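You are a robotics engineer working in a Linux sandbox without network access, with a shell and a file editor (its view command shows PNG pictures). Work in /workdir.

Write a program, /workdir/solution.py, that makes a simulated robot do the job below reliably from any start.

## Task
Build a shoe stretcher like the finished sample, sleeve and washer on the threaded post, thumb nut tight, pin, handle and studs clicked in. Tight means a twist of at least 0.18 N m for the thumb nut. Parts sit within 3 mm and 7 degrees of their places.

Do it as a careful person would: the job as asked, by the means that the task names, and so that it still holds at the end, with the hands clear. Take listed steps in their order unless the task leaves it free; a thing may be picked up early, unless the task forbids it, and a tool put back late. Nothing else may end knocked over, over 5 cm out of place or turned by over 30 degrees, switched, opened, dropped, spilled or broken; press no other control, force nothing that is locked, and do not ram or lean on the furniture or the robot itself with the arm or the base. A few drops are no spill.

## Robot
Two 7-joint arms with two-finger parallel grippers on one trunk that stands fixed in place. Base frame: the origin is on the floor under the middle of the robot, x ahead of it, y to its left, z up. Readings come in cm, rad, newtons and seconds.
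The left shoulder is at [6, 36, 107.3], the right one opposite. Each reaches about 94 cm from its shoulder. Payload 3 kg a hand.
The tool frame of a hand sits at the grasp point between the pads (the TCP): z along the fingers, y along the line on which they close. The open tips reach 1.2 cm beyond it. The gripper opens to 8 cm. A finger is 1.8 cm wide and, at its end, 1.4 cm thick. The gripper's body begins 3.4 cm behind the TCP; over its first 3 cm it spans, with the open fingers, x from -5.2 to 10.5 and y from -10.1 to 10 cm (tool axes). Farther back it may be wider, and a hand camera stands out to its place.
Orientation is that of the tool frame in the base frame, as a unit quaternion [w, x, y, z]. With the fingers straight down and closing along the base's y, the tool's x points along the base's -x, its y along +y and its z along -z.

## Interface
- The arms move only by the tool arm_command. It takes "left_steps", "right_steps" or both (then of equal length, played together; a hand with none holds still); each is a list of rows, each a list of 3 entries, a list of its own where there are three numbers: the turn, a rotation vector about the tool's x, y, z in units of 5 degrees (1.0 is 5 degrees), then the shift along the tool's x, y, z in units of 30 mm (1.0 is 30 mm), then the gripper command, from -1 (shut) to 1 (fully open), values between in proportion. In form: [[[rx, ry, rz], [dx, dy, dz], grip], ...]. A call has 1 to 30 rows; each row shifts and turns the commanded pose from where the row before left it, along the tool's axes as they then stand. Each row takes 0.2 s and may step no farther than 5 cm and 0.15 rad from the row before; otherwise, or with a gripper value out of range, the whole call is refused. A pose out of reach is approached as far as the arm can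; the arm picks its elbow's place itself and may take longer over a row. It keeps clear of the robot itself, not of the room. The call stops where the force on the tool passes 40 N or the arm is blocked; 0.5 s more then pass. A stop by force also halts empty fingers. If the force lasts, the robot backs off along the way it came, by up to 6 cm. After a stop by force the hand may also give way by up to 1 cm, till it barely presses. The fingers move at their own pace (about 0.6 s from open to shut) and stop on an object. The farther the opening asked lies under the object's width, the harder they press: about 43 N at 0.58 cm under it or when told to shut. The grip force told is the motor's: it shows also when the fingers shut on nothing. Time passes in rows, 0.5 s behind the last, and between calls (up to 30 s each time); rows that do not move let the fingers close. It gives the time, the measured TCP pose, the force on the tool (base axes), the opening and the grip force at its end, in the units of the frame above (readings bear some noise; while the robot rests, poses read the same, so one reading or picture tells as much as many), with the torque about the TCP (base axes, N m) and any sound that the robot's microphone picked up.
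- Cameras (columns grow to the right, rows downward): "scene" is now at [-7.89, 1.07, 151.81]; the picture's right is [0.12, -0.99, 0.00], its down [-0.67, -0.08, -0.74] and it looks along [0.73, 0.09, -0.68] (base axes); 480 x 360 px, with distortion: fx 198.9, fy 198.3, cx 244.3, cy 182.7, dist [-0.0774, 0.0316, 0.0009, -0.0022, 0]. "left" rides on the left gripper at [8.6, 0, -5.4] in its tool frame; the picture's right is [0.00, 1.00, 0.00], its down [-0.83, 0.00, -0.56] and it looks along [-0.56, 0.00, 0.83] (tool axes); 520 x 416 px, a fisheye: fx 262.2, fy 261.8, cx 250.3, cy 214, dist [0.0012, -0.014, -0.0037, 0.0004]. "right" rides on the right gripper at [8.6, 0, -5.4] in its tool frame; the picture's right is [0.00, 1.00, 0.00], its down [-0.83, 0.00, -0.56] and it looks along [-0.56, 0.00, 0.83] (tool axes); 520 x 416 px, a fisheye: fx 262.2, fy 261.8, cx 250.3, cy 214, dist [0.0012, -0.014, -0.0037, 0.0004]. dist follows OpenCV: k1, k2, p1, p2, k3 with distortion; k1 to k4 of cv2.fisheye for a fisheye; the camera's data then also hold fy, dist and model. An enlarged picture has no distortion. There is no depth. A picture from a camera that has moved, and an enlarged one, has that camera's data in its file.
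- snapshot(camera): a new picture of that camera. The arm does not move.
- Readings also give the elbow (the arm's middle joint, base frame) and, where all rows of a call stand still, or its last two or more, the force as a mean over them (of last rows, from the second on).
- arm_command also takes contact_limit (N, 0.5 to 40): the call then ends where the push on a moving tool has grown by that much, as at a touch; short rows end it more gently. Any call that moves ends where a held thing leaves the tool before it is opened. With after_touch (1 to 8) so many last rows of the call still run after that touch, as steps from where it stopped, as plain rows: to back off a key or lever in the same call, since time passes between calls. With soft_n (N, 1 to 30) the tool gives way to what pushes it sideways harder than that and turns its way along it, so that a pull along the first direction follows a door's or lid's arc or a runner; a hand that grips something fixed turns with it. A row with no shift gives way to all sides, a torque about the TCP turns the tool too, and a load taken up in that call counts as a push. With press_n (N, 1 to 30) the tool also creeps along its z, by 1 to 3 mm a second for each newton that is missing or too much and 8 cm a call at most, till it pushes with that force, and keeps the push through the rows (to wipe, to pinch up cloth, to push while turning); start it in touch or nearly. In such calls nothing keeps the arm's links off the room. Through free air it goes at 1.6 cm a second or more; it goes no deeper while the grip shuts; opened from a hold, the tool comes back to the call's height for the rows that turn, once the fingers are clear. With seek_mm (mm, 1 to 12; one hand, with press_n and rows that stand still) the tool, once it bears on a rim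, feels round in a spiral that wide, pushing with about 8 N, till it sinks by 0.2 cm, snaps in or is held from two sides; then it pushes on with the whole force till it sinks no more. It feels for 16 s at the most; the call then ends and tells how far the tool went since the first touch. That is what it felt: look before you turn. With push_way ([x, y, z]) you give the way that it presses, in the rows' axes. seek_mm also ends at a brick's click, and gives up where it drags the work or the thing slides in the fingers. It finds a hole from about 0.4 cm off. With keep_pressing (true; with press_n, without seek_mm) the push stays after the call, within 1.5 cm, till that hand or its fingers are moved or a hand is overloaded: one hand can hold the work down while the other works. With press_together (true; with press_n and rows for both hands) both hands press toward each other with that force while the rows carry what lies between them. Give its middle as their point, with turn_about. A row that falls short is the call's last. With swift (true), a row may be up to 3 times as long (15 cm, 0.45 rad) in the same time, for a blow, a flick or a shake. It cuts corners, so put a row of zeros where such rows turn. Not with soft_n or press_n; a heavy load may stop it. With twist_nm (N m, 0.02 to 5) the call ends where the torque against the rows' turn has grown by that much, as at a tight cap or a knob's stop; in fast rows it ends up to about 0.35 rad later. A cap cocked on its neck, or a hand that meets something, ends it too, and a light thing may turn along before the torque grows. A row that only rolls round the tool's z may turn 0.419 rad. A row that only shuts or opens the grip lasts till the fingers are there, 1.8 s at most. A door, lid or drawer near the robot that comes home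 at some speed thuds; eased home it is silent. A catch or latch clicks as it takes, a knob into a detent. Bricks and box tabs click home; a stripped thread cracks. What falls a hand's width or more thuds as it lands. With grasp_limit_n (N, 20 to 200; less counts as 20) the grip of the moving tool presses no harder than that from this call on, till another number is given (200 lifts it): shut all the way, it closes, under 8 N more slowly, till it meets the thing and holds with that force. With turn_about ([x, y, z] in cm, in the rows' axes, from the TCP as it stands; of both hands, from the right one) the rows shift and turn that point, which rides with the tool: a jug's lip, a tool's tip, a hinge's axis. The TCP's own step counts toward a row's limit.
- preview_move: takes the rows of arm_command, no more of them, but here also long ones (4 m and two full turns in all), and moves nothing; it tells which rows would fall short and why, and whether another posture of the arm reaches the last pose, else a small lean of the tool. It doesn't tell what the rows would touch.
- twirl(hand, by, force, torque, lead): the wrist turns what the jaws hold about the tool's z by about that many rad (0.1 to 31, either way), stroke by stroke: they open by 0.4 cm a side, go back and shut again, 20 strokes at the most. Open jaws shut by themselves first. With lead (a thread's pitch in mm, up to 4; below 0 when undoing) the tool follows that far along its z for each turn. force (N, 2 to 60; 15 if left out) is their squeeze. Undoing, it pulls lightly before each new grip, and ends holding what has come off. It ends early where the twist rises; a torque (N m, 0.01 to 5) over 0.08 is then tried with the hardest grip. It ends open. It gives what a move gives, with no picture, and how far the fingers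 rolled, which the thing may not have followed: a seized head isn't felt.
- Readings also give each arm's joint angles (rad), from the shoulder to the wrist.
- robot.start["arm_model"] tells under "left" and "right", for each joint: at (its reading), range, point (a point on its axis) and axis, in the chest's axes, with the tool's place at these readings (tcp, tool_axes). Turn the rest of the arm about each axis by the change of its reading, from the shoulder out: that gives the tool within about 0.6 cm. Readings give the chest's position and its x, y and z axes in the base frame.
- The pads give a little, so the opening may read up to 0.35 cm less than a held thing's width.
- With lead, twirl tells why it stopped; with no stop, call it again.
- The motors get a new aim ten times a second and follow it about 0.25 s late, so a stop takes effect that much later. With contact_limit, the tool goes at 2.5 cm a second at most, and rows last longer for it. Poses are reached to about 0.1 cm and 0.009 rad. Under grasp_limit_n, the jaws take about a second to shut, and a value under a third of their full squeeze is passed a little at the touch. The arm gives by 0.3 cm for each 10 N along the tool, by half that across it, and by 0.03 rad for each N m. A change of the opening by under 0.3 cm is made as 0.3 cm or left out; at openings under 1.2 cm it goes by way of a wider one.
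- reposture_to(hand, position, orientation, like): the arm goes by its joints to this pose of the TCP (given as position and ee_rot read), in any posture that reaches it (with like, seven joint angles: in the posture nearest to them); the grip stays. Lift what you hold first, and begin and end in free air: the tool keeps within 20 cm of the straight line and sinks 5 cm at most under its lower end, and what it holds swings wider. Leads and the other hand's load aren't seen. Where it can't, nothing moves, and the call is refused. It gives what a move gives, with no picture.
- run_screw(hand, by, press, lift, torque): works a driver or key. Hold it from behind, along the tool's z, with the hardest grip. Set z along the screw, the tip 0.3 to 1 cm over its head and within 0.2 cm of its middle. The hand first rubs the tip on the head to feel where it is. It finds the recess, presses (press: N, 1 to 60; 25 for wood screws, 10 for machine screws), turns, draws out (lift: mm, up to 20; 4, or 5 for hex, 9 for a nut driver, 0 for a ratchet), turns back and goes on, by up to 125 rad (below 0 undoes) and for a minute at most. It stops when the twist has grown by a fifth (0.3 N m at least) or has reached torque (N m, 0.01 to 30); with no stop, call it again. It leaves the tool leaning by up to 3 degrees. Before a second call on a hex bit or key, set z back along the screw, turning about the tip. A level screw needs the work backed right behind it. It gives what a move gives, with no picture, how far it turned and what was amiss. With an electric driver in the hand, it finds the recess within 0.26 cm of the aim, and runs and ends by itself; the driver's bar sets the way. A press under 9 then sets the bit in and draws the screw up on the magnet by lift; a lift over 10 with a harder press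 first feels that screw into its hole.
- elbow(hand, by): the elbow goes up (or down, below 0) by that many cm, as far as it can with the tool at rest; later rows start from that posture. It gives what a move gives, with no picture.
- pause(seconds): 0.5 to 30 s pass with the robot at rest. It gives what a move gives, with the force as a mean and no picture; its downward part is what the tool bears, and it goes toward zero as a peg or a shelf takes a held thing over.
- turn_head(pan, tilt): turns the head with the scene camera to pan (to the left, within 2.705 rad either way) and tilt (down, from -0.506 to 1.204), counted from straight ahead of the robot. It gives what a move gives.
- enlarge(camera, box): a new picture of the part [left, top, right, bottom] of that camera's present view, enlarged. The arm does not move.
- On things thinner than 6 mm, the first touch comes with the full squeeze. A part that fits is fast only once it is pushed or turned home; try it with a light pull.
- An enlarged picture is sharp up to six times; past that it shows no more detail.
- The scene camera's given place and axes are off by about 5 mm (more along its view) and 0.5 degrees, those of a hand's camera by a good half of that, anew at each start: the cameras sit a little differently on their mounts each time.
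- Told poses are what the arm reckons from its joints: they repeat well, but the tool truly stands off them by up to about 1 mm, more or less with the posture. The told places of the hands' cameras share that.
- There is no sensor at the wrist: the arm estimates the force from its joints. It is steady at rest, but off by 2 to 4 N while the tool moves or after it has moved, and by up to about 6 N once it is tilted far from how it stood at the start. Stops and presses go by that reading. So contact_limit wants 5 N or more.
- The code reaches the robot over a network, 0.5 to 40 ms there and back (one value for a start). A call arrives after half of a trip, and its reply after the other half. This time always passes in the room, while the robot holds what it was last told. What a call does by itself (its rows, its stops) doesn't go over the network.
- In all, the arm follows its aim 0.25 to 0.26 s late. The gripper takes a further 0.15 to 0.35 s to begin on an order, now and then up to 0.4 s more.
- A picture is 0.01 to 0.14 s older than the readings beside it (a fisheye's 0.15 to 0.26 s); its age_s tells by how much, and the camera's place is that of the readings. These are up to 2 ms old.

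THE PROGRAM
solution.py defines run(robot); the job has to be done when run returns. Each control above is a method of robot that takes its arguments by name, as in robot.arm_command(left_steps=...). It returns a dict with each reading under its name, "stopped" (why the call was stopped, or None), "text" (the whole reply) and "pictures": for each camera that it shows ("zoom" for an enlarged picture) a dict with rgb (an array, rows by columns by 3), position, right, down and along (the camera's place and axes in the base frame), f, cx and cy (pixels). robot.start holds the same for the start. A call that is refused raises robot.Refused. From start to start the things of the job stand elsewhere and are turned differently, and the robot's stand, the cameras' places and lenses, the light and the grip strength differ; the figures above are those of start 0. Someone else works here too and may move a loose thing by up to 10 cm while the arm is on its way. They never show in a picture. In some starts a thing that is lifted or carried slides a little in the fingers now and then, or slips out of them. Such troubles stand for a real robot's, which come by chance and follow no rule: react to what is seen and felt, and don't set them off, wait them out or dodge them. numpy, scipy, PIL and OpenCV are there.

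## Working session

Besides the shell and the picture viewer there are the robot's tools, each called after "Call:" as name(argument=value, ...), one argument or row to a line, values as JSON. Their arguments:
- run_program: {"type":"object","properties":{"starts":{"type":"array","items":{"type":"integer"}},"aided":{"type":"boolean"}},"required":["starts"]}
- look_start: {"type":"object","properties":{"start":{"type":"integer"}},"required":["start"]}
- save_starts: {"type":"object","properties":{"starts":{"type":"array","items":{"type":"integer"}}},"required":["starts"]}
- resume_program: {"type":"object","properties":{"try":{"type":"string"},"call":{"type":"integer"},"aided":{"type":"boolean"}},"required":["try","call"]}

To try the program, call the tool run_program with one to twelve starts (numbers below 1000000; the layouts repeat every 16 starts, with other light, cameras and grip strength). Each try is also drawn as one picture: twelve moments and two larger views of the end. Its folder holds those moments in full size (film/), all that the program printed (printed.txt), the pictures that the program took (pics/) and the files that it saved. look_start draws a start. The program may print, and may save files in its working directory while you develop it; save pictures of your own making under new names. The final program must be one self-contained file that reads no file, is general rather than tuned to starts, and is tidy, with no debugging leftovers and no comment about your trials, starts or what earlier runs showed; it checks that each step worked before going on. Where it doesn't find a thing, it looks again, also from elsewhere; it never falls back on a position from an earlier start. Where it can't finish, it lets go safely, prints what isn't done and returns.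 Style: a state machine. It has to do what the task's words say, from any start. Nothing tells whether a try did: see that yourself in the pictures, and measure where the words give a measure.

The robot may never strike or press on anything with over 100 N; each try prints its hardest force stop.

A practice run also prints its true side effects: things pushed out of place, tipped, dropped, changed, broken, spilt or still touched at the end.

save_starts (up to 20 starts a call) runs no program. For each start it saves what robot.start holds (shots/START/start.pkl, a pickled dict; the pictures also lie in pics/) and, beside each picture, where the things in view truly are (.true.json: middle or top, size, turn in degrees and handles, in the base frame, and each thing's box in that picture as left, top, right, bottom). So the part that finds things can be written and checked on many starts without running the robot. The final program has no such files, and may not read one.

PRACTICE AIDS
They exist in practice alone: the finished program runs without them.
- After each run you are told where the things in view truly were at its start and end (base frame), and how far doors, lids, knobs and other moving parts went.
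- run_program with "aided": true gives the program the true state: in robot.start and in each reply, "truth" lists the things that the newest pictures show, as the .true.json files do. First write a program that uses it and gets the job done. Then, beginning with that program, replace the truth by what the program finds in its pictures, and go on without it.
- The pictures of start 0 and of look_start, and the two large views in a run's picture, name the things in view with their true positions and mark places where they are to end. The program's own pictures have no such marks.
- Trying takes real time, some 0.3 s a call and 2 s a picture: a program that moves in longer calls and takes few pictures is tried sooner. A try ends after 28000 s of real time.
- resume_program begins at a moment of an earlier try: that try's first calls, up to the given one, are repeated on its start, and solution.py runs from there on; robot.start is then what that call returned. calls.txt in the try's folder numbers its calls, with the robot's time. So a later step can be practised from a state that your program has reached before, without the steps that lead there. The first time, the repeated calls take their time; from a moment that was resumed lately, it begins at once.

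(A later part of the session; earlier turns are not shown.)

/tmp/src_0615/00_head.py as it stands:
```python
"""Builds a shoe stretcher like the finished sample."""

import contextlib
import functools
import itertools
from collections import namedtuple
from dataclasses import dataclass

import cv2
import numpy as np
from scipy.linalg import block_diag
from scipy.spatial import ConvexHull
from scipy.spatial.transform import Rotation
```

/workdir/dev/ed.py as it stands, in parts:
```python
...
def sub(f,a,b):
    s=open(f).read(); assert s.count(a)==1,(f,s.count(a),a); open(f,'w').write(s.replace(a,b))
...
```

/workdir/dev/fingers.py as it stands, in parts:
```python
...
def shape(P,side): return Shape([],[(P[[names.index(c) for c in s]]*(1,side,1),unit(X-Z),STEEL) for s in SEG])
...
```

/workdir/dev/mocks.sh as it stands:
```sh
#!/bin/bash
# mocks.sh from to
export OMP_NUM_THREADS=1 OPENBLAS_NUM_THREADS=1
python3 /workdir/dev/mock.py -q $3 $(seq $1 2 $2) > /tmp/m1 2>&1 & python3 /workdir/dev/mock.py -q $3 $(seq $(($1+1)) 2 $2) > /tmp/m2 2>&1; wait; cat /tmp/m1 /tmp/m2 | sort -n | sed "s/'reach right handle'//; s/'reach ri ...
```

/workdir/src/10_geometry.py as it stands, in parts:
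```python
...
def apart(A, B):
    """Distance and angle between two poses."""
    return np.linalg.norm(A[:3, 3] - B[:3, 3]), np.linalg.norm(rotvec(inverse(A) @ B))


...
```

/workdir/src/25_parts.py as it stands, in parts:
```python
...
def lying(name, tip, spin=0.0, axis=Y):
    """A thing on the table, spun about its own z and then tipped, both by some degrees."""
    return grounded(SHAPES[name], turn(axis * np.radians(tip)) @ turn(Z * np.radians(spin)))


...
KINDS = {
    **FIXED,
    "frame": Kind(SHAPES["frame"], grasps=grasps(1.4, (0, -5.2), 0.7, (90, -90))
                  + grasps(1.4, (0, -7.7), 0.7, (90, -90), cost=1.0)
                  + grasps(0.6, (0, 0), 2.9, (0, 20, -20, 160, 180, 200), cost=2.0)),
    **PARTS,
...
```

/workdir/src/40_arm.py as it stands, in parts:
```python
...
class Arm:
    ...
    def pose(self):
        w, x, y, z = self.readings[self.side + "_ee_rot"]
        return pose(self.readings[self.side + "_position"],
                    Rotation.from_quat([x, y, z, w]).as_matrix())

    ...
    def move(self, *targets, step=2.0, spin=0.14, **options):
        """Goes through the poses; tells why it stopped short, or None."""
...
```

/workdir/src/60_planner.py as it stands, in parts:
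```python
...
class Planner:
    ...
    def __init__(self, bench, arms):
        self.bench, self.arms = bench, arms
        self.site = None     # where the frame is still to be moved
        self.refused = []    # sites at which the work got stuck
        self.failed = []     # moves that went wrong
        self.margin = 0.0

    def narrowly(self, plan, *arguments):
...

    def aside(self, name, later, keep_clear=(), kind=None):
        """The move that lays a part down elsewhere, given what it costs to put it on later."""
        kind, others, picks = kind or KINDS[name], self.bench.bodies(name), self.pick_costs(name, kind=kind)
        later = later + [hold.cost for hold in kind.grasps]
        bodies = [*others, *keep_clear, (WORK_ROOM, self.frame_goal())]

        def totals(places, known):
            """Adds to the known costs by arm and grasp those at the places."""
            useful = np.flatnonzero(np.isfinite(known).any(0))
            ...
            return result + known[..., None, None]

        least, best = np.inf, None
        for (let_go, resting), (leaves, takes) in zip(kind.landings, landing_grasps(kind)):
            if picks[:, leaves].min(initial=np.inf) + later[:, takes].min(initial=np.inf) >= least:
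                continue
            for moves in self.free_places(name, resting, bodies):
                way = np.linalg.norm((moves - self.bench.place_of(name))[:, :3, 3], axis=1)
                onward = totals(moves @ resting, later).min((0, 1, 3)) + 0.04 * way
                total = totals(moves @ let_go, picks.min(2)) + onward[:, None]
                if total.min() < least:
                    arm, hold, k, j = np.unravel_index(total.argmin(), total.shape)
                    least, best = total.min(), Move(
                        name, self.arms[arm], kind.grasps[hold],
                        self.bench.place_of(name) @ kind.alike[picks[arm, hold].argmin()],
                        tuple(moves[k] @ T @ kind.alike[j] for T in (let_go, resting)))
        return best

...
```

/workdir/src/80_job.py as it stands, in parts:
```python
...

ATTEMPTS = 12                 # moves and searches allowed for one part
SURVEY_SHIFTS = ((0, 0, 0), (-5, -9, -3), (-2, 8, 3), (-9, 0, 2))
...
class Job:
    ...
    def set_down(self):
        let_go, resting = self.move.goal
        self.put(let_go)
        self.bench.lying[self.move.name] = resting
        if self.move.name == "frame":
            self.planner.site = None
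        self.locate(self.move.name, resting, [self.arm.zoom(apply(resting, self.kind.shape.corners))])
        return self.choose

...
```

```bash
cd /workdir && cat src/00_head.py src/25_parts.py
```

```text
"""Builds a shoe stretcher like the finished sample."""

import contextlib
import functools
import itertools
import re
from collections import deque, namedtuple
from dataclasses import dataclass, replace

import cv2
import numpy as np
from scipy.linalg import block_diag
from scipy.spatial import ConvexHull
from scipy.spatial.transform import Rotation



# ---------------------------------------------------------------- parts

TABLE = 76.0
TILTS, STEEP = (0, 15, -15, -23, 30, -30, 45), (0, -30, 45)
PAD_MIDDLE, PAD_HALF = 0.33, 0.88
ALL_AROUND = np.array([turn(Z * k * np.pi / 18) for k in range(36)])
AROUND = ALL_AROUND[::3]

# The tool's pose in a part's axes, the width between the pads, how much the grasp
# is disliked, and whether the fingertips have to feel for what the part lies on.
Grasp = namedtuple("Grasp", "tool width cost shallow")


def grasps(width, xy, floor, yaws, tilts=TILTS, rest=SAME, cost=0.0):
    """Grasps from above on a part at rest, with the fingertips down to the height floor.
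    Tilted fingers take a flat part with the lower corners of their pads."""
    result, shallow = [], 0 < floor < 0.1
    for yaw, tilt in itertools.product(np.radians(yaws), np.radians(tilts)):
        height = floor + PAD_HALF * (np.cos(tilt) + abs(np.sin(tilt)))
        corner = PAD_HALF * (np.sign(tilt) * np.cos(tilt) - np.sin(tilt))
        tool = (flat(*xy, height, yaw) @ pose(-0.8 * shallow * corner * X)
                @ DOWN @ turn(Y * tilt) @ pose(-Z * PAD_MIDDLE))
        result.append(Grasp(inverse(rest) @ tool, width, cost, shallow))
    return tuple(result)


def pinches(shape, rest):
    """Grasps from all sides on a thing that lies askew, at its middle and toward its ends."""
    result = ()
    for yaw in range(0, 180, 15):
        axes = turn(Z * np.radians(yaw))
        points = apply(inverse(axes) @ rest, shape.points)
        for share in (0.15, 0.5, 0.85):
            x = points[:, 0].min() + share * np.ptp(points[:, 0])
            y, z = points[np.abs(points[:, 0] - x) < PAD_HALF, 1:].T
            contact = min(z[y < y.min() + 0.05].max(), z[y > y.max() - 0.05].max())
            inner = points[np.abs(points[:, 0] - x) < PAD_HALF / 2, 1]
            if inner.size and np.ptp(y) < min(np.ptp(inner) + 0.15, 6.6):
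                result += grasps(np.ptp(y), apply(axes, (x, (y.min() + y.max()) / 2, 0))[:2],
                                 max(contact - 0.5, 0.06), (yaw, yaw + 180), (0, -25, 30), rest,
                                 np.ptp(y) + 2 * abs(share - 0.5))
    return result


@dataclass(eq=False)
class Kind:
    """What is known beforehand about a thing."""

    shape: Shape
    turns: int = 1                     # it is the same so many times in a turn about its z
    smooth: bool = False               # such a turn cannot be seen at all
    rests: tuple = (SAME,)             # how it may lie on the table
    perches: tuple = ()                # how it may lie on other things
    drops: tuple = ()                  # how it may be let go askew, and how it then lies
    twins: tuple = ()                  # other ways up in which it looks much the same
    spare: bool = True                 # it may be laid aside to make room
    grasps: tuple = ()
    seat: tuple = None                 # its place in the frame's axes
    way: tuple = (0, 0, 1)             # from where it comes to its seat
    entry: float = 0.0                 # how far from its seat it meets the frame
    loose: float = 0.0                 # how far from its seat it may be let go
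    fastening: str = None

    @property
    def alike(self):
        return AROUND[::12 // self.turns]

    @property
    def landings(self):
        return [(rest, rest) for rest in self.rests] + list(self.drops)

    @property
    def lies(self):
        return self.rests + self.perches

    def before_seat(self, distance):
        return pose(self.seat + np.multiply(self.way, distance))

    def way_left(self, T):
        return (T[:3, 3] - self.seat) @ self.way

    def on_its_way(self, T):
        """Whether a pose in the frame's axes lies between the entry and the seat."""
        off = T[:3, 3] - self.before_seat(np.clip(self.way_left(T), 0, self.entry))[:3, 3]
        return np.linalg.norm(off) < 1.0 and T[2, 2] > 0.9

    def at_rest(self, T):
        """How a thing will lie on the table when it is let go askew."""
        rest = max((rest @ A for rest in self.rests for A in self.alike), key=lambda R: R[2, :3] @ T[2, :3])
        rest = turn(Z * yaw_of(T @ inverse(rest))) @ rest
        return pose((apply(T, self.shape.middle) - apply(rest, self.shape.middle)) * (1, 1, 0)) @ rest

    def squared(self, T):
        """The pose of a round part that is tipped, rolled so that the fingers can come level."""
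        roll = wrap(np.arctan2(-T[2, 1], -T[2, 0]), np.pi / 6)
        return T @ turn(Z * roll) if self.smooth and abs(T[2, 2]) < 0.98 else T

    def leeway(self, T, shift, spin, axes=SAME):
        """The freedom of a fit near the pose T, without the turn that cannot be seen."""
        basis = freedom(shift, spin, axes)
        basis[3:] -= self.smooth * np.outer(T[:3, 2], T[:3, 2]) @ basis[3:]
        return basis

    def resting_leeway(self, T, shift, rise):
        spin = min(75 * shift / self.shape.radius, 10)
        if T[2, 2] > 0.9995:
            return self.leeway(T, (shift, shift, rise), (0.25, 0.25, spin))
        return self.leeway(T, (shift, shift, max(rise, 0.12)), (4, 4, spin))


def grounded(shape, T):
    """A pose, raised or lowered till the shape just touches the height zero."""
    return raised(T, -apply(T, shape.corners)[:, 2].min())


def lying(name, tip, spin=0.0, axis=Y):
    """A thing on the table, spun about its own z and then tipped, both by some degrees."""
    return grounded(SHAPES[name], turn(axis * np.radians(tip)) @ turn(Z * np.radians(spin)))


def toe_kind(name, side):
    """A toe that has fallen over is righted by way of standing it on its rear end."""
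    def across(skew):
        return side * skew - 90, side * skew + 90

    on_inside, on_top, on_end = lying(name, -side * 90, -side * 3.93), lying(name, 180), lying(name, 90, axis=X)
    on_flank, on_shoulder = (lying(name, side * tip, -side * 3.5) for tip in (100, 122))
    return Kind(SHAPES[name], rests=(SAME, on_inside, on_top, on_flank, on_shoulder), drops=((on_end, on_end),),
                grasps=grasps(2.9, (side * 2.05, 2.9), 1.2, across(4))
                + grasps(2.1, (side * 1.95, -1.8), 1.7, across(2), (0,), cost=1.5)
                + grasps(2.1, (side * 1.95, -1.95), 1.7, across(2), (15, -15), cost=3.0)
                + grasps(2.8, (-side * 1.4, 2.6), 0.3, across(0), STEEP, on_inside)
                + grasps(2.8, (side * 1.4, 2.6), 0.9, across(0), STEEP, lying(name, side * 90, -side * 3.5))
                + grasps(3.9, (0, 2.6), 0.5, across(0), STEEP[1:], on_shoulder, 1.0)
                + grasps(2.9, (-side * 2.05, 2.9), 1.0, across(-4), STEEP, on_top),
                seat=(0, 0, PLATE_TOP), entry=DOWEL_TOP - PLATE_TOP, loose=0.25)


def peg_kind(name, width, floor, head, tips, others, **more):
    """A round part that is taken by its head, upright or tipped by one of the angles."""
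    rests = tuple(lying(name, tip) for tip in tips)
    holds = grasps(width, (0, 0), floor, (0,))
    for rest in rests[tips[0] == 0:]:
        holds += grasps(width, apply(rest, Z * head)[:2], 0.12, (0, 180), (0, -15, -27, 30, 45), rest, 1.0)
    return Kind(SHAPES[name], 12, True, rests, grasps=holds + others, **more)


def by_the_ends(name):
    """Grasps on a round part that lies on its side, close along something."""
    shape = SHAPES[name]
    return sum((grasps(shape.high[2] - shape.low[2], (shape.middle[2], y), 0.12, (90, -90), (0,), lying(name, 90))
                for y in (-0.45, 0.45)), ())


def nut_kind():
    """A nut that lies upside down is righted by way of standing it on its rim."""
    on_rim, on_top = lying("nut", 90, 15), lying("nut", 180, 15)
    return Kind(SHAPES["nut"], 12, rests=(SAME, on_top, lying("nut", 37.5, 15), on_rim),
                drops=((lying("nut", 15, 15), lying("nut", 0, 15)), (lying("nut", 105, 15), on_rim)),
                grasps=grasps(2.7, (0, 0), 0.4, (15,), (0,)) + grasps(2.7, (0, 0), 0.2, (15,), TILTS[1:])
                + grasps(2.8, (0, 0), 0.2, (7, 23), (-30, 30, 45), cost=1.5)
                + grasps(2.7, (0.95, 0), 0.2, (0, 180), STEEP, on_rim, 1.0)
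                + grasps(2.7, (0, 0), 0.12, (0,), STEEP, on_top), twins=(lying("nut", 180),),
                seat=(0, 0, 3.7), entry=POST_TOP - 3.7, loose=0.75, fastening="thread")


def heel_kind():
    """A heel that has fallen over is let go nearly upright, and tips onto its sole."""
    holds = grasps(4.6, (0, 0.6), 1.3, (90, -90)) + grasps(5.0, (0, 0), 2.4, (0, 180), cost=1.0)
    rests, drops = [SAME, lying("heel", 180)], []
    for width, y, yaws, axis, tip in ((4.6, 0.2, (90, -90), X, 90), (5.0, 0, (0, 180), Y, 94)):
        holds += grasps(width, (0, y), 1.1, yaws, STEEP, rests[1], 2.0)
        for way in (axis, -axis):
            rests.append(lying("heel", tip, axis=way))
            drops += [(lying("heel", tip - 75, axis=way), SAME), (lying("heel", 105, axis=way), rests[-1])]
            holds += grasps(width, 2 * rests[-1][:2, 2], 1.5, yaws, STEEP, rests[-1], 2.0)
    return Kind(SHAPES["heel"], rests=tuple(rests), drops=tuple(drops), grasps=holds,
                seat=(0, PIN_Y, 0), way=(0, -1, 0), entry=PIN_Y + 2.5 - RAIL_TIP_Y)


def handle_kind():
    def resting(height, dip, lean=0.0):
        return pose(Z * height) @ turn(Y * np.radians(lean)) @ turn(X * np.radians(90 - dip))

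    level, propped = resting(0.8, 3), resting(2.5, 33)
    leaning = [resting(height, dip, side * lean) for side in (-1, 1)
               for height, dip, lean in ((1.5, 14, 13), (2.3, 33, 26))]
    holds = grasps(1.6, (0, 0), -0.7, (0,)) + grasps(6.4, (0, 0), 0.2, (90, -90), (0, -22, 30), level)
    for x in (-1.9, 1.9):
        holds += grasps(1.6, (x, 0), 0.2, (0, 180), (0, -22, 30), level)
        holds += grasps(1.6, (1.55 * x, 0), 0.3, (0, 180), (0, -22, 30), level, cost=1.5)
        holds += grasps(1.6, (x, 0), 1.9, (0, 180), (0, -25, 25), propped)
    return Kind(SHAPES["handle"], 2, rests=(level,), perches=(propped, *leaning), grasps=holds,
                drops=((propped, level),), twins=tuple(turn(X * k * np.pi / 9) for k in range(1, 18)),
                seat=(0, HANDLE_Y, RAIL_TOP + 3.0), entry=1.2, loose=0.3, fastening="click")


def stud_kind(side):
    return peg_kind("stud", 1.8, 0.13, 1.1, (90, 51, 124, 180), by_the_ends("stud"), spare=False,
                    seat=(side * STUD_X, STUD_Y, 3.1), entry=0.9, loose=0.5, fastening="click")


# The parts in the order in which they go on the frame.
PARTS = {
    "sleeve": peg_kind("sleeve", 1.4, 1.5, 2.2, (0, 90), by_the_ends("sleeve"),
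                       seat=(0, 0, PLATE_TOP), entry=POST_TOP - PLATE_TOP, loose=2.2),
    "right toe": toe_kind("right toe", 1),
    "left toe": toe_kind("left toe", -1),
    "bridge": Kind(SHAPES["bridge"], 2, perches=(pose(Z * 1.2),),
                   grasps=grasps(5.4, (0, 0), -0.2, (90,), TILTS[:-1])
                   + grasps(1.8, (0, 0), 0.06, (0,), (0,), cost=1.5)
                   + grasps(5.4, (0, 0), 0.06, (90,), TILTS[:-1], cost=2.0),
                   seat=(0, 0, 3.1), entry=POST_TOP - 3.1, loose=0.4),
    "washer": Kind(SHAPES["washer"], 12, True, perches=(pose(Z * 2.2),),
                   grasps=grasps(1.8, (0, 0), -0.25, (0,), TILTS[:-1])
                   + grasps(1.8, (0, 0), 0.05, (0,), (0,), cost=2.0)
                   + grasps(1.8, (0, 0), 0.05, (0,), TILTS[1:-1], cost=4.0),
                   seat=(0, 0, 3.45), entry=POST_TOP - 3.45, loose=0.85),
    "nut": nut_kind(),
    "heel": heel_kind(),
    "pin": peg_kind("pin", 1.7, 0.15, 0.7, (78, 91), grasps(0.58, (-1.6, 0), 0.1, (0, 180), (0,), lying("pin", 84)),
                    spare=False, seat=(0, PIN_Y, 4.0), entry=2.8, loose=1.2, fastening="click"),
    "handle": handle_kind(),
    "right stud": stud_kind(1),
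    "left stud": stud_kind(-1),
}


def assembly(before=None):
    """The frame with the parts that come before the named one, or with all."""
    names = itertools.takewhile(lambda name: name != before, PARTS)
    return [(SHAPES["frame"], SAME)] + [(PARTS[name].shape, pose(PARTS[name].seat)) for name in names]


def joined(bodies):
    """Several bodies as one thing."""
    return Kind(Shape([(apply(T, corners), material) for shape, T in bodies
                       for corners, _, material in shape.solids]))


@functools.lru_cache(maxsize=None)
def stage(before=None):
    return joined(assembly(before))


FIXED = {
    "sample": stage(),
    "peg block": Kind(SHAPES["peg block"]),
    "rest block": Kind(SHAPES["rest block"], 2),
}
KINDS = {
    **FIXED,
    "frame": Kind(SHAPES["frame"], grasps=grasps(1.4, (0, -5.2), 0.7, (90, -90))
                  + grasps(1.4, (0, -7.7), 0.7, (90, -90), cost=1.0)
                  + grasps(0.6, (0, 0), 2.9, (0, 20, -20, 160, 180, 200), cost=2.0)),
    **PARTS,
}

# How one hand may hold the rail while the other turns the nut, and the room that that one sweeps.
RAIL_HOLDS = grasps(1.4, (0, -17.0), 0.7, (90,), (-10, -20, -30)) + grasps(1.4, (0, -17.0), 0.7, (-90,), (45,))
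HAND_ROOM = Shape([(lathe([(11.5, 0), (11.5, 3)]), BLACK)])
TURNING_ROOM = Shape([(lathe([(4.8, 4.0), (10.5, 8.8), (10.5, 35)]), BLACK)])

# Where things are kept while they wait: on what, and at which pose in its axes.
STUD_HOLES = [("peg block", pose((x, 0, 2.2))) for x in (-6.8, -11.5)]
HOMES = {
    "washer": [("peg block", pose((11.2, 0, 2.9)))],
    "pin": [("peg block", pose((-2.0, 0, 2.8)))],
    "handle": [("peg block", pose((4.5, 0, 5.2)) @ T) for T in AROUND[:6]],
    "right stud": STUD_HOLES,
    "left stud": STUD_HOLES[::-1],
    "rest block": [("bridge", pose(-Z * 1.2))],
}


@functools.lru_cache(maxsize=None)
def stocked_block(*names):
    return joined([(SHAPES["peg block"], SAME)] + [(PARTS[name].shape, HOMES[name][0][1]) for name in names])


# What stands in line with the sample and behind it, in its axes: its sign, the
# stacks of shoe boxes, and the things on the desk. Then the corners of the table before it.
BACKDROP = Shape([(box((-1.1, 3.1), (-31.6, -22.4), (0, 3.6)), BLACK),
                  (box((-1.0, 30), (-110, -34), (0, 27.5)), BLACK),
                  (box((6, 30), (-34, 16), (0, 6)), BLACK)])
TABLE_FRONT = (-28.3, -110.0), (-2.4, 14.6)

# The room that the work takes on the table, in the frame's axes, and points all over it.
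WORK_ROOM = Shape([(box((-5.5, 5.5), (-24.5, 10.5), (0, 3)), BLACK)])
WORK_ZONE = np.vstack([box(np.linspace(-3.6, 3.6, 7), np.linspace(-2, 10, 11), [0.9]),
                       box(np.linspace(-3.2, 3.2, 6), np.linspace(-24, -3, 19), [0.9])])
```

```bash
cd /workdir && cat src/40_arm.py src/50_bench.py; cat dev/ed.py; cat dev/o_drop.py dev/o_A.py dev/o_B.py
```

```text
# ---------------------------------------------------------------- arms

CAMERA_MOUNT = pose((8.62, 0, -5.4), [[0, -0.82652, -0.5629], [1, 0, 0], [0, -0.5629, 0.82652]])
WIDEST = 8.0
TOUCH = 8.0
CLEAR = TABLE + 6.8

FINGER = Shape([(box((-0.97, 0.97), (-0.1, 1.5), (-0.6, 1.25)), BLACK),
                (np.vstack([box((-1, 1), (0.75, 1.6), (-0.45,)),
                            box((-1.2, 1.2), (1.1, 2.8), (-3.4, -2.0))]), BLACK)])
PALM = Shape([(box((-2.1, 2.1), (-10, 10), (-9, -3.3)), BLACK)])
FINGER_EDGES = np.array([
    [(0.869, 1.428, 1.071), (0.866, 1.443, -0.45)], [(0.868, 0.946, 1.031), (0.886, 0.941, -0.542)],
    [(0.886, 0.941, -0.542), (0.891, 0.1, -0.511)], [(0.871, 1.523, -0.469), (0.941, 1.95, -1.209)],
    [(0.89, 0.803, -0.555), (-0.902, 0.8, -0.558)], [(-0.902, 0.8, -0.558), (-1.008, 1.535, -1.842)],
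    [(-0.902, 0.8, -0.558), (-0.81, 0.04, -0.533)], [(0.723, 0.908, 1.138), (0.662, 0.061, 1.167)]])


class Setback(Exception):
    """A step did not go as expected."""


@dataclass
class Hold:
    """A thing in the fingers: its bodies, its pose in the tool's axes, the fingers' gap."""

    group: list
    pose: np.ndarray
    gap: float


class Arm:
    """One arm with its gripper and camera. It keeps the robot's latest readings."""

    def __init__(self, robot, side, readings):
        self.robot, self.side, self.readings = robot, side, readings
        self.chain = Chain(readings["arm_model"][side],
                           pose(readings["chest position"], np.transpose(readings["chest axes"])))
        self.parking = pose((36, 60 if side == "left" else -60, 104)) @ DOWN
        self.mount, self.calibrated = CAMERA_MOUNT, False
        self.opening, self.hold, self.heard, self.still = WIDEST, None, "", True

    @property
    def pose(self):
        w, x, y, z = self.readings[self.side + "_ee_rot"]
        return pose(self.readings[self.side + "_position"],
                    Rotation.from_quat([x, y, z, w]).as_matrix())

    @property
    def gap(self):
        return self.readings[self.side + "_finger_gap"]

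    @property
    def joints(self):
        return np.array(self.readings[self.side + "_joint angles"])

    @property
    def force(self):
        return np.array(self.readings[self.side + "_wrist_force"])

    @property
    def torque(self):
        return np.array(self.readings[self.side + "_wrist_torque"])

    def call(self, control, **arguments):
        """Runs a control; tells why it stopped short, or None."""
        try:
            reply = getattr(self.robot, control)(**arguments)
        except self.robot.Refused as refusal:
            raise Setback(f"the robot refused a move: {refusal}") from refusal
        self.readings.update(reply)
        self.still = control == "pause"
        self.heard += "".join(line for line in reply["text"].splitlines() if line.startswith("heard"))
        if self.hold and self.gap < 0.5 * self.hold.gap:
            self.hold = None
            raise Setback("the part left the fingers")
        return reply["stopped"]

    def rows(self, targets, step, spin):
        """Rows that lead through the target poses in straight lines."""
        rows, here = [], self.pose
        grip = float(np.clip(2 * self.opening / WIDEST - 1, -1, 1))
        for target in targets:
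            distance, angle = apart(here, target)
            count = int(np.ceil(max(distance / step, angle / spin, 0.5)))
            for left in range(count, 0, -1):
                there = blend(here, target, 1 / left)
                change = inverse(here) @ there
                rows.append([(np.degrees(rotvec(change)) / 5).tolist(),
                             (change[:3, 3] / 3).tolist(), grip])
                here = there
        return rows

    def move(self, *targets, step=2.0, spin=0.14, **options):
        """Goes through the poses; tells why it stopped short, or None."""
        rows = self.rows(targets, step, spin)
        for first in range(0, len(rows), 30):
            steps = {self.side + "_steps": rows[first:first + 30]}
            if stopped := self.call("arm_command", **steps, **options):
                return stopped
        return None

    def feel(self, target, step=0.15, limit=TOUCH):
        """Goes gently toward a pose; tells whether a touch ended the way."""
        return bool(self.move(target, step=step, contact_limit=limit))

    def settle(self, target, tolerance=0.04):
        """Corrects the pose till it is reached closely."""
        for _ in range(4):
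            distance, angle = apart(self.pose, target)
            if (distance < tolerance and angle < 0.01) or self.feel(target, 0.4):
                return

    def bear_down(self, force, *targets, **options):
        """Presses straight down while it goes through the poses."""
        return self.move(*targets, press_n=force, push_way=(-self.pose[2, :3]).tolist(), **options)

    def let_up(self):
        """Takes a press back, by as much as the arm has given."""
        self.move(raised(self.pose, 0.03 * max(self.force[2], 0.0)), step=0.3)

    def grip(self, opening):
        """Sets the fingers; a stop by force halts them, so they are then told again."""
        self.opening = min(opening, WIDEST)
        if self.move(self.pose):
            self.move(self.pose)

    def tip_points(self):
        """Points on the fingers and on what they hold, in the tool's axes."""
        load = placed(self.hold.pose, self.hold.group) if self.hold else []
        return np.vstack([*finger_points([max(self.gap, self.opening)])]
                         + [apply(T, shape.points[::4]) for shape, T in load])

    def lifted(self, T, level):
        """The pose, raised till all of the hand and its load is above a level."""
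        lowest = apply(T, np.vstack([self.tip_points(), HAND_POINTS]))[:, 2].min()
        return raised(T, max(level - lowest, 0.0))

    def route(self, goal, posture, bodies):
        """A low, free path to above the goal, with the hand turning as the joints allow."""
        start = self.pose
        count = max(apart(start, goal)[0] / 1.5, np.abs(posture - self.joints).max() / 0.07, 2)
        shares = np.linspace(0, 1, 2 * int(count / 2) + 1)[:, None]
        line = self.chain.forward(self.joints + shares * (posture - self.joints))[0]
        line[:, :3, 3] = start[:3, 3] + shares * (goal - start)[:3, 3]
        line[[0, -1]] = start, goal
        tips = self.tip_points()
        lowest = spread(line, np.vstack([tips, HAND_POINTS]))[..., 2].min(1)
        for bow, level in itertools.product((0, 3, 6, 12, 20), (1.5, 3.5, 5.0, 6.8, 9.0, 13.0)):
            path = line.copy()
            path[:, 0, 3] -= bow * np.sin(np.pi * shares[:, 0])
            path[:, 2, 3] += np.maximum(TABLE + level - lowest, 0)
            if not (clashes(spread(path[1:-1], tips), bodies, 0.9).any()
                    or clashes(spread(path[1:-1], HAND_POINTS), bodies, 0.9).any()):
                return path[::2]
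        raise Setback("there is no free way for the hand")

    def travel(self, goal, bodies):
        """Rises, crosses over the bodies and comes down to a pose in free air."""
        (posture,), (ease,) = self.chain.solve([goal])
        if ease < 0:
            raise Setback("the place is out of reach")
        path = self.route(goal, posture, bodies)
        if apart(self.pose, path[0])[0] > 0.3:
            self.move(path[0])
        stopped = self.move(*path[1:], step=4.5, spin=0.149)
        if not stopped and apart(self.pose, path[-1])[1] > 0.1:
            self.move(self.lifted(self.pose, CLEAR + 8))
            high = self.lifted(goal, CLEAR + 8)
            x, y, z, w = Rotation.from_matrix(high[:3, :3]).as_quat().tolist()
            self.call("reposture_to", hand=self.side, position=high[:3, 3].tolist(),
                      orientation=[w, x, y, z], like=posture.tolist())
        for _ in range(2):
            if not stopped and apart(self.pose, goal)[0] > 0.25:
                low = self.lifted(goal, CLEAR - 0.5)[2, 3] > goal[2, 3]
                stopped = self.feel(goal, 0.5, 2 * TOUCH) if low else self.move(goal)
        if stopped or apart(self.pose, goal)[0] > 0.6:
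            raise Setback(f"the {self.side} hand did not get where it should")

    def hand_bodies(self, T):
        """What of the hand may be in its camera's way."""
        return [(PALM, T)] + [(FINGER, T @ turn(Z * a) @ pose(Y * self.gap / 2)) for a in (0, np.pi)]

    def aim(self, picture, T):
        """Tells a picture where the tool is, and with it the camera, the hand and its load."""
        picture.tool, picture.camera, picture.hand = T, T @ self.mount, self.hand_bodies(T)
        picture.load = placed(T @ self.hold.pose, self.hold.group) if self.hold else []
        return picture

    def picture(self, control, **arguments):
        """Takes a picture; it is older than the readings, so the arm has to be at rest."""
        if not self.still:
            self.call("pause", seconds=0.5)
        pictures = getattr(self.robot, control)(camera=self.side, **arguments)["pictures"]
        picture = Picture(pictures["zoom" if control == "enlarge" else self.side])
        return self.aim(picture, pose(self.pose[:3, 3], (picture.camera @ inverse(CAMERA_MOUNT))[:3, :3]))

    def snapshot(self):
        return self.picture("snapshot")

    def lens(self):
        return self.snapshot()

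    def zoom(self, points, margin=12):
        """An enlarged picture that holds the points."""
        size = self.lens.size - 1
        pixels = np.clip(self.aim(self.lens, self.pose).project(points), (50, 0), size - (70, 0))
        side = np.clip(np.ptp(pixels, axis=0).max() + 2 * margin, 80, 300)
        corner = np.clip((pixels.min(0) + pixels.max(0) - side) / 2, 0, size - side)
        return self.picture("enlarge", box=[int(v) for v in (*corner, *(corner + side))])

    def calibrate(self):
        """Finds how the camera sits on its mount from its view of the fingers."""
        sights = []
        for opening, groups in ((1.6, ([-1, 1],)), (WIDEST, ([-1], [1]))):
            self.grip(opening)
            for sides in groups:
                lines = np.vstack([(FINGER_EDGES + Y * self.gap / 2) * (1, s, 1) for s in sides])
                picture = self.zoom(apply(self.pose, lines.reshape(-1, 3)), margin=22)
                picture.camera = CAMERA_MOUNT
                fingers = Shape([], [(line, unit(X - Z)) for line in lines])
                sights.append((picture, [(fingers, SAME)], []))
        fit = Fit(sights, SAME, CAMERA_MOUNT[:3, 3], freedom(0.25, 0.2), discord=0.0)
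        if fit.support > 0.65:
            self.mount, self.calibrated = inverse(fit.pose) @ CAMERA_MOUNT, True
        note("calibrate", self.side, round(fit.support, 2), self.mount[:3, 3])  #DEV


# ---------------------------------------------------------------- the bench


class Bench:
    """Where things are, as last seen."""

    def __init__(self):
        self.lying = {}      # poses in the base frame
        self.fitted = {}     # poses in the frame's axes
        self.extent = None   # the corners of an area that is known to be table

    def place_of(self, name):
        if name in self.fitted:
            return self.lying["frame"] @ self.fitted[name]
        return self.lying[name]

    def group(self, name):
        """A thing with all that goes along with it, in its own axes."""
        along = self.fitted.items() if name == "frame" else ()
        return [(KINDS[name].shape, SAME)] + [(KINDS[part].shape, T) for part, T in along]

    def look_of(self, name):
        """The kind that a thing now looks like."""
        if name == "frame":
            return stage(next((part for part in PARTS if part not in self.fitted), None))
        if name == "peg block":
            return stocked_block(*(part for part in ("washer", "pin", "right stud", "left stud")
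                                   if part not in self.fitted))
        return KINDS[name]

    def bodies(self, *but):
        """Shapes and poses of everything but the named things."""
        names = [name for name in self.lying if name not in but]
        if "frame" in names:
            names += [name for name in self.fitted if name not in but]
        bodies = [(KINDS[name].shape, self.place_of(name)) for name in names]
        if "sample" in names and "backdrop" not in but:
            bodies.append((BACKDROP, self.lying["sample"]))
        return bodies

    def brink(self, points, width):
        """How far the points lie in a strip along the table's open edges, or beyond it."""
        x, y, _ = apply(inverse(self.lying["sample"]), points).T
        return np.maximum(width - np.minimum(x - TABLE_FRONT[0][0], TABLE_FRONT[1][1] - y), 0)

    def vacant(self, points):
        """Which points lie over the table in front of the sample, and in no known thing."""
        free = ~touches(points, self.bodies(), 0.1)
        if "sample" in self.lying:
            free &= in_box(apply(inverse(self.lying["sample"]), points)[:, :2], *TABLE_FRONT)
        return free

    def fit(self, name, T):
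        self.lying.pop(name, None)
        self.fitted[name] = T

    def unfit(self, name, T):
        self.fitted.pop(name, None)
        self.lying[name] = T

    def measure_extent(self):
        """The table reaches at least as far as the things on it, in the sample's axes."""
        bodies = placed(inverse(self.lying["sample"]), self.bodies("backdrop"))
        corners = np.vstack([apply(T, shape.corners)[:, :2] for shape, T in bodies])
        self.extent = corners.min(0), np.array([0.0, corners[:, 1].max()])

    def record(self, name, seen, expected):
        """Notes a pose; a thing that rests just as expected keeps that height and tilt."""
        level = pose((*seen[:2, 3], expected[2, 3]),
                     (turn(Z * yaw_of(seen @ inverse(expected))) @ expected)[:3, :3])
        rise, tilt = apart(level, seen)
        self.lying[name] = level if rise < 0.4 and tilt < 0.04 else seen

    def propped(self, name, *but):
        """Whether a loose thing lies on another one or leans on it."""
        points = apply(raised(self.lying[name], -0.3), KINDS[name].shape.points)
        return touches(points, self.bodies(name, *but), -0.05).any()

    def bed(self, name):
        """Puts a thing at just the height at which it lies on what is under it, if that is near."""
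        points, rises = apply(self.lying[name], KINDS[name].shape.points), np.linspace(-0.5, 0.5, 51)
        if abs(points[:, 2].min() - TABLE) > 0.03 and name in PARTS:
            sunk = clashes(points + np.outer(rises, Z)[:, None], self.bodies(name), -0.005)
            if sunk[0] and not sunk[-1]:
                self.lying[name] = raised(self.lying[name], rises[np.flatnonzero(sunk)[-1] + 1])


def shown(picture, points, others):
    """The share of the points that a picture shows."""
    inside = picture.holds(picture.project(points))
    return (inside & ~hidden(points, picture.camera[:3, 3], picture.hand + picture.load + others)).mean()


class Search:
    """Looks for things on the table from where the hands' cameras are now."""

    ORDER = ("sample", "peg block", "frame", "right toe", "left toe", "heel", "bridge",
             "rest block", "right stud", "left stud", "handle", "nut", "sleeve", "pin", "washer")
    FAINT = ("sample", "peg block", "frame", "pin")  # many of their edges hardly show

    def __init__(self, bench, arms):
        self.bench, self.arms = bench, arms
        self.wholes = [arm.snapshot() for arm in arms]
        self.zooms = deque(maxlen=12)

    def overview(self):
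        return Overview(self.wholes)

    def pictures_of(self, points):
        """Enlarged pictures of the points from the cameras that see them well."""
        worth = [shown(whole, points, self.bench.bodies()) * whole.scale(points.mean(0))
                 for whole in self.wholes]
        for arm, whole, value in zip(self.arms, self.wholes, worth):
            if value > max(0.85 * max(worth), 0.5):
                inside = points[whole.holds(whole.project(points))]
                size = max(np.ptp(points, axis=0).max(), 4)
                taken = [zoom for owner, zoom in self.zooms
                         if owner is arm and zoom.holds(zoom.project(inside)).mean() > 0.97
                         and zoom.scale(points[0]) * size > 90]
                if not taken:
                    taken = [arm.zoom(inside)]
                    self.zooms.append((arm, taken[0]))
                yield taken[0]

    def examine(self, name, guess, perched):
        """Fits a thing near a guess; gives its pose and how surely it is there."""
        kind, look, others = KINDS[name], self.bench.look_of(name).shape, self.bench.bodies()
        sights = [(picture, [(look, SAME)], picture.hand + picture.load + others)
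                  for picture in self.pictures_of(apply(guess, look.points[::7]))]
        leeways = [kind.resting_leeway(guess, 0.4, 0.05)]
        if perched:
            leeways = [kind.leeway(guess, 0.45, (12, 12, 8)), kind.leeway(guess, 0.25, (7, 7, 3))]
        for leeway in leeways:
            fit = Fit(sights, guess, apply(guess, kind.shape.middle), leeway)
            guess = fit.pose
        upper = apply(fit.pose, kind.shape.points[kind.shape.points[:, 2] >= 0])
        possible = (touches(upper, self.bench.bodies("backdrop"), -0.3).mean() < 0.05
                    and upper[:, 2].min() > TABLE - 0.6)
        return kind.squared(fit.pose), possible * fit.support * min(1.0, 0.5 + 1.5 * fit.seen)

    def guesses(self, name, perched):
        """Where a thing may be, with ratings: where it is kept, and where it seems to show."""
        for holder, T in HOMES.get(name, ()):
            if holder in self.bench.lying:
                home = self.bench.lying[holder] @ T
                top = apply(home, [Z * (KINDS[name].shape.high[2] - 0.2)])
                if home[2, 3] > TABLE - 0.5 and not touches(top, self.bench.bodies(holder), 0).any():
                    yield 1.0, home
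        if name == "washer" and perched:
            yield from self.overview.rings((WASHER_RIM, WASHER_BORE), self.bench)
        else:
            lifts = (0, 0.8, 2.0, 3.0) if perched else (0,)
            yield from self.overview.candidates(self.bench.look_of(name), self.bench, lifts)

    def find(self, name, bar, last=None, perched=False, anywhere=True):
        """Puts a thing on the bench if it is seen more surely than the bar. A perched
        thing may lie on others or lean on them."""
        best, allowance = None, 0.08 * (name in self.FAINT)
        for rating, guess in itertools.chain([] if last is None else [(1.0, last)],
                                             self.guesses(name, perched) if anywhere else []):
            if 0.75 + 0.25 * rating > bar:
                seen, merit = self.examine(name, guess, perched)
                certainty = 0.75 * merit + 0.25 * rating + allowance
                if self.bench.extent and certainty < 0.8: note("    tried", name, "%.2f %.2f" % (rating, merit), seen[:3, 3], seen[2, :3], perched)  #DEV
                if certainty > bar:
                    best, bar = (seen, guess), certainty
                    if rating == 1.0 and bar > 0.8:
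                        break
        if best is not None:
            note("  found", name, "%.2f" % bar, best[0][:3, 3], round(np.degrees(yaw_of(best[0]))), "up", best[0][2, :3], perched)  #DEV
            self.bench.record(name, *best)
        return best is not None

    def renew(self, needed):
        """Looks for everything anew, the plainest first; names the needed things that are missing."""
        bench = self.bench
        last, bench.lying = bench.lying, {}
        names = [name for name in self.ORDER if name not in bench.fitted]
        for name in names:
            self.find(name, 0.85, last.get(name), anywhere=False)
        for bar, perched in ((0.76, False), (0.74, True), (0.68, False)):
            for name in names:
                if name not in bench.lying and (not perched or name in PARTS and name in needed):
                    self.find(name, bar, last.get(name), perched)
        missing = [name for name in names if name not in bench.lying]
        bench.lying.update({name: last[name] for name in missing if name in last})
        for name in bench.lying:
            bench.bed(name)
        return [name for name in missing if name in needed]

import re
P={k:'/workdir/src/'+v for k,v in dict(G='10_geometry.py',SH='20_shapes.py',PT='25_parts.py',V='30_vision.py',S='32_search.py',CH='35_chain.py',C='38_clearance.py',A='40_arm.py',B='50_bench.py',PL='60_planner.py',J='80_job.py').items()}
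globals().update(P)
def sub(f,a,b):
    s=open(f).read(); assert s.count(a)==1,(f,s.count(a),a); open(f,'w').write(s.replace(a,b))
def fn(f,name,new):
    """replace a whole def (method or function); new='' deletes"""
    s=open(f).read(); ms=list(re.finditer(r'^( *)def %s\('%name,s,re.M)); assert len(ms)==1,(name,len(ms)); m=ms[0]
    e=re.compile(r'\n\n+(?= {0,%d}\S)|\n*\Z'%len(m[1])).search(s,m.end())
    open(f,'w').write(s[:m.start()]+new.strip('\n')+s[e.start():] if new else s[:m.start()]+s[e.end():])

_RNG=[None]; _LEFT=dict(_DROPS)
class _D(dict):
    def __missing__(s,k): return KINDS[k]
PARTS=_D({k:v for k,v in PARTS.items() if k not in _SKIP})
_rows=Arm.rows; _present=Job.present; _ARMED=[0]
def present(s):
    if _RNG[0] is None: _RNG[0]=np.random.default_rng(int(s.arm.robot.start['pictures']['left']['rgb'].sum()))
    _ARMED[0]=_LEFT.get(s.move.name,0)>0; _LEFT[s.move.name]=_LEFT.get(s.move.name,0)-1
    if _ARMED[0]: s.attempts=0
    return _present(s)
Job.present=present
def rows(s,targets,step,spin):
    r=_rows(s,targets,step,spin)
    if _ARMED[0] and s.hold and step==4.5:
        _ARMED[0]=0; r=r[:20]; i=int(_RNG[0].integers(0,max(len(r)-3,1))); r+=[[[0,0,0],[0,0,0],-1.] for _ in range(10)]
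        for x in r[i:i+4]: x[2]=min((s.gap+.8)/4-1,1)
        note('DROP at row',i,'of',len(r)-10)
    return r
Arm.rows=rows
ATTEMPTS=9

_SKIP=('heel','pin','handle','right stud','left stud'); _DROPS={'sleeve':1,'right toe':1,'left toe':1,'bridge':1,'washer':1,'nut':1}

_SKIP=('sleeve','bridge','washer','nut'); _DROPS={'heel':1,'pin':1,'handle':1,'right stud':1,'left stud':1}
```

```bash
cd /workdir && cat > /tmp/e.py <<'EOF'
exec(open('/workdir/dev/ed.py').read())
sub(PT,"for tip in (100, 122))","for tip in (103, 122))")
sub(J,"ATTEMPTS = 12                 #","ATTEMPTS = 20                 #")
sub(PL,"""        self.failed = []     # moves that went wrong
""","""        self.failed = []     # moves that went wrong
        self.laid = []       # moves that laid a thing down
""")
sub(PL,"""                onward = totals(moves @ resting, later).min((0, 1, 3)) + 0.04 * way
""","""                onward = (totals(moves @ resting, later).min((0, 1, 3)) + 0.04 * way
                          + 2.0 * self.times_laid(name, moves[0] @ resting))
""")
sub(PL,"""    def aside(self, name, later,""",'''    def times_laid(self, name, place):
        """How often a part has been laid down at about this place before."""
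        middle = pose(KINDS[name].shape.middle)
        return sum(move.name == name and apart(move.goal[1] @ middle, place @ middle)[0] < 3 for move in self.laid)

    def aside(self, name, later,''')
sub(J,"""        self.bench.lying[self.move.name] = resting
""","""        self.bench.lying[self.move.name] = resting
        self.planner.laid.append(self.move)
""")
EOF
python3 /tmp/e.py && python3 build.py dev && (time sh dev/mocks.sh 0 15) 2>&1 | tail -30
```

```text
2538 lines
0  ok 390s cpu 35  57.4 sleev:L0>74,-2 frame:L1>69,10 heel:R10>76,-4 handl:R16>75,-10
1  ok 311s cpu 20  23.8 handl:R13>63,-32
2  ok 285s cpu 15  18.1
3  ok 336s cpu 48  368.6 frame:R1>72,3 handl:R15>62,17
4  ok 345s cpu 46  354.2 frame:R0>64,2 handl:L9>62,18
5  ok 307s cpu 20  27.3 handl:L13>47,-16
6  ok 409s cpu 43  1266.4 Ltoe:L4>65,-16 frame:L67>72,24 handl:R7>78,-7
7  ok 319s cpu 28  19.6 handl:R13>65,-22
8  ok 343s cpu 19  23.2 handl:R34>80,-26
9  ok 362s cpu 39  63.2 frame:R8>74,2 handl:R43>67,-24
10  ok 324s cpu 22  10.6 heel:R7>55,-31
11  ok 338s cpu 35  351.2 nut:R0>62,-14 frame:L7>57,14 handl:R31>56,-15
12  ok 313s cpu 16  20.9 handl:R19>58,-33
13  ok 320s cpu 18  28.0 handl:R22>74,-20
14  ok 311s cpu 18  26.0 handl:R16>64,-16
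15  ok 319s cpu 39  349.9 frame:L42>60,7 handl:R7>58,-25

real	4m7.715s
user	7m36.455s
sys	0m2.364s
```

```bash
cd /workdir && python3 build.py dev && python3 dev/replay.py 025_start25 2>&1 | tail -5; python3 build.py dev dev/o_B.py dev/o_drop.py
```

```text
2538 lines
025_start25 sample .92, sample .99, peg block .98, frame .92, right toe .00, left toe .99, heel .96, bridge .97, rest block .00, right stud .00, left stud .00, handle .81, nut .99, sleeve .97, pin .08, washer .93, ('plan', 'frame', 'right')
2561 lines
UNKNOWN ATTR {'integers'}
```

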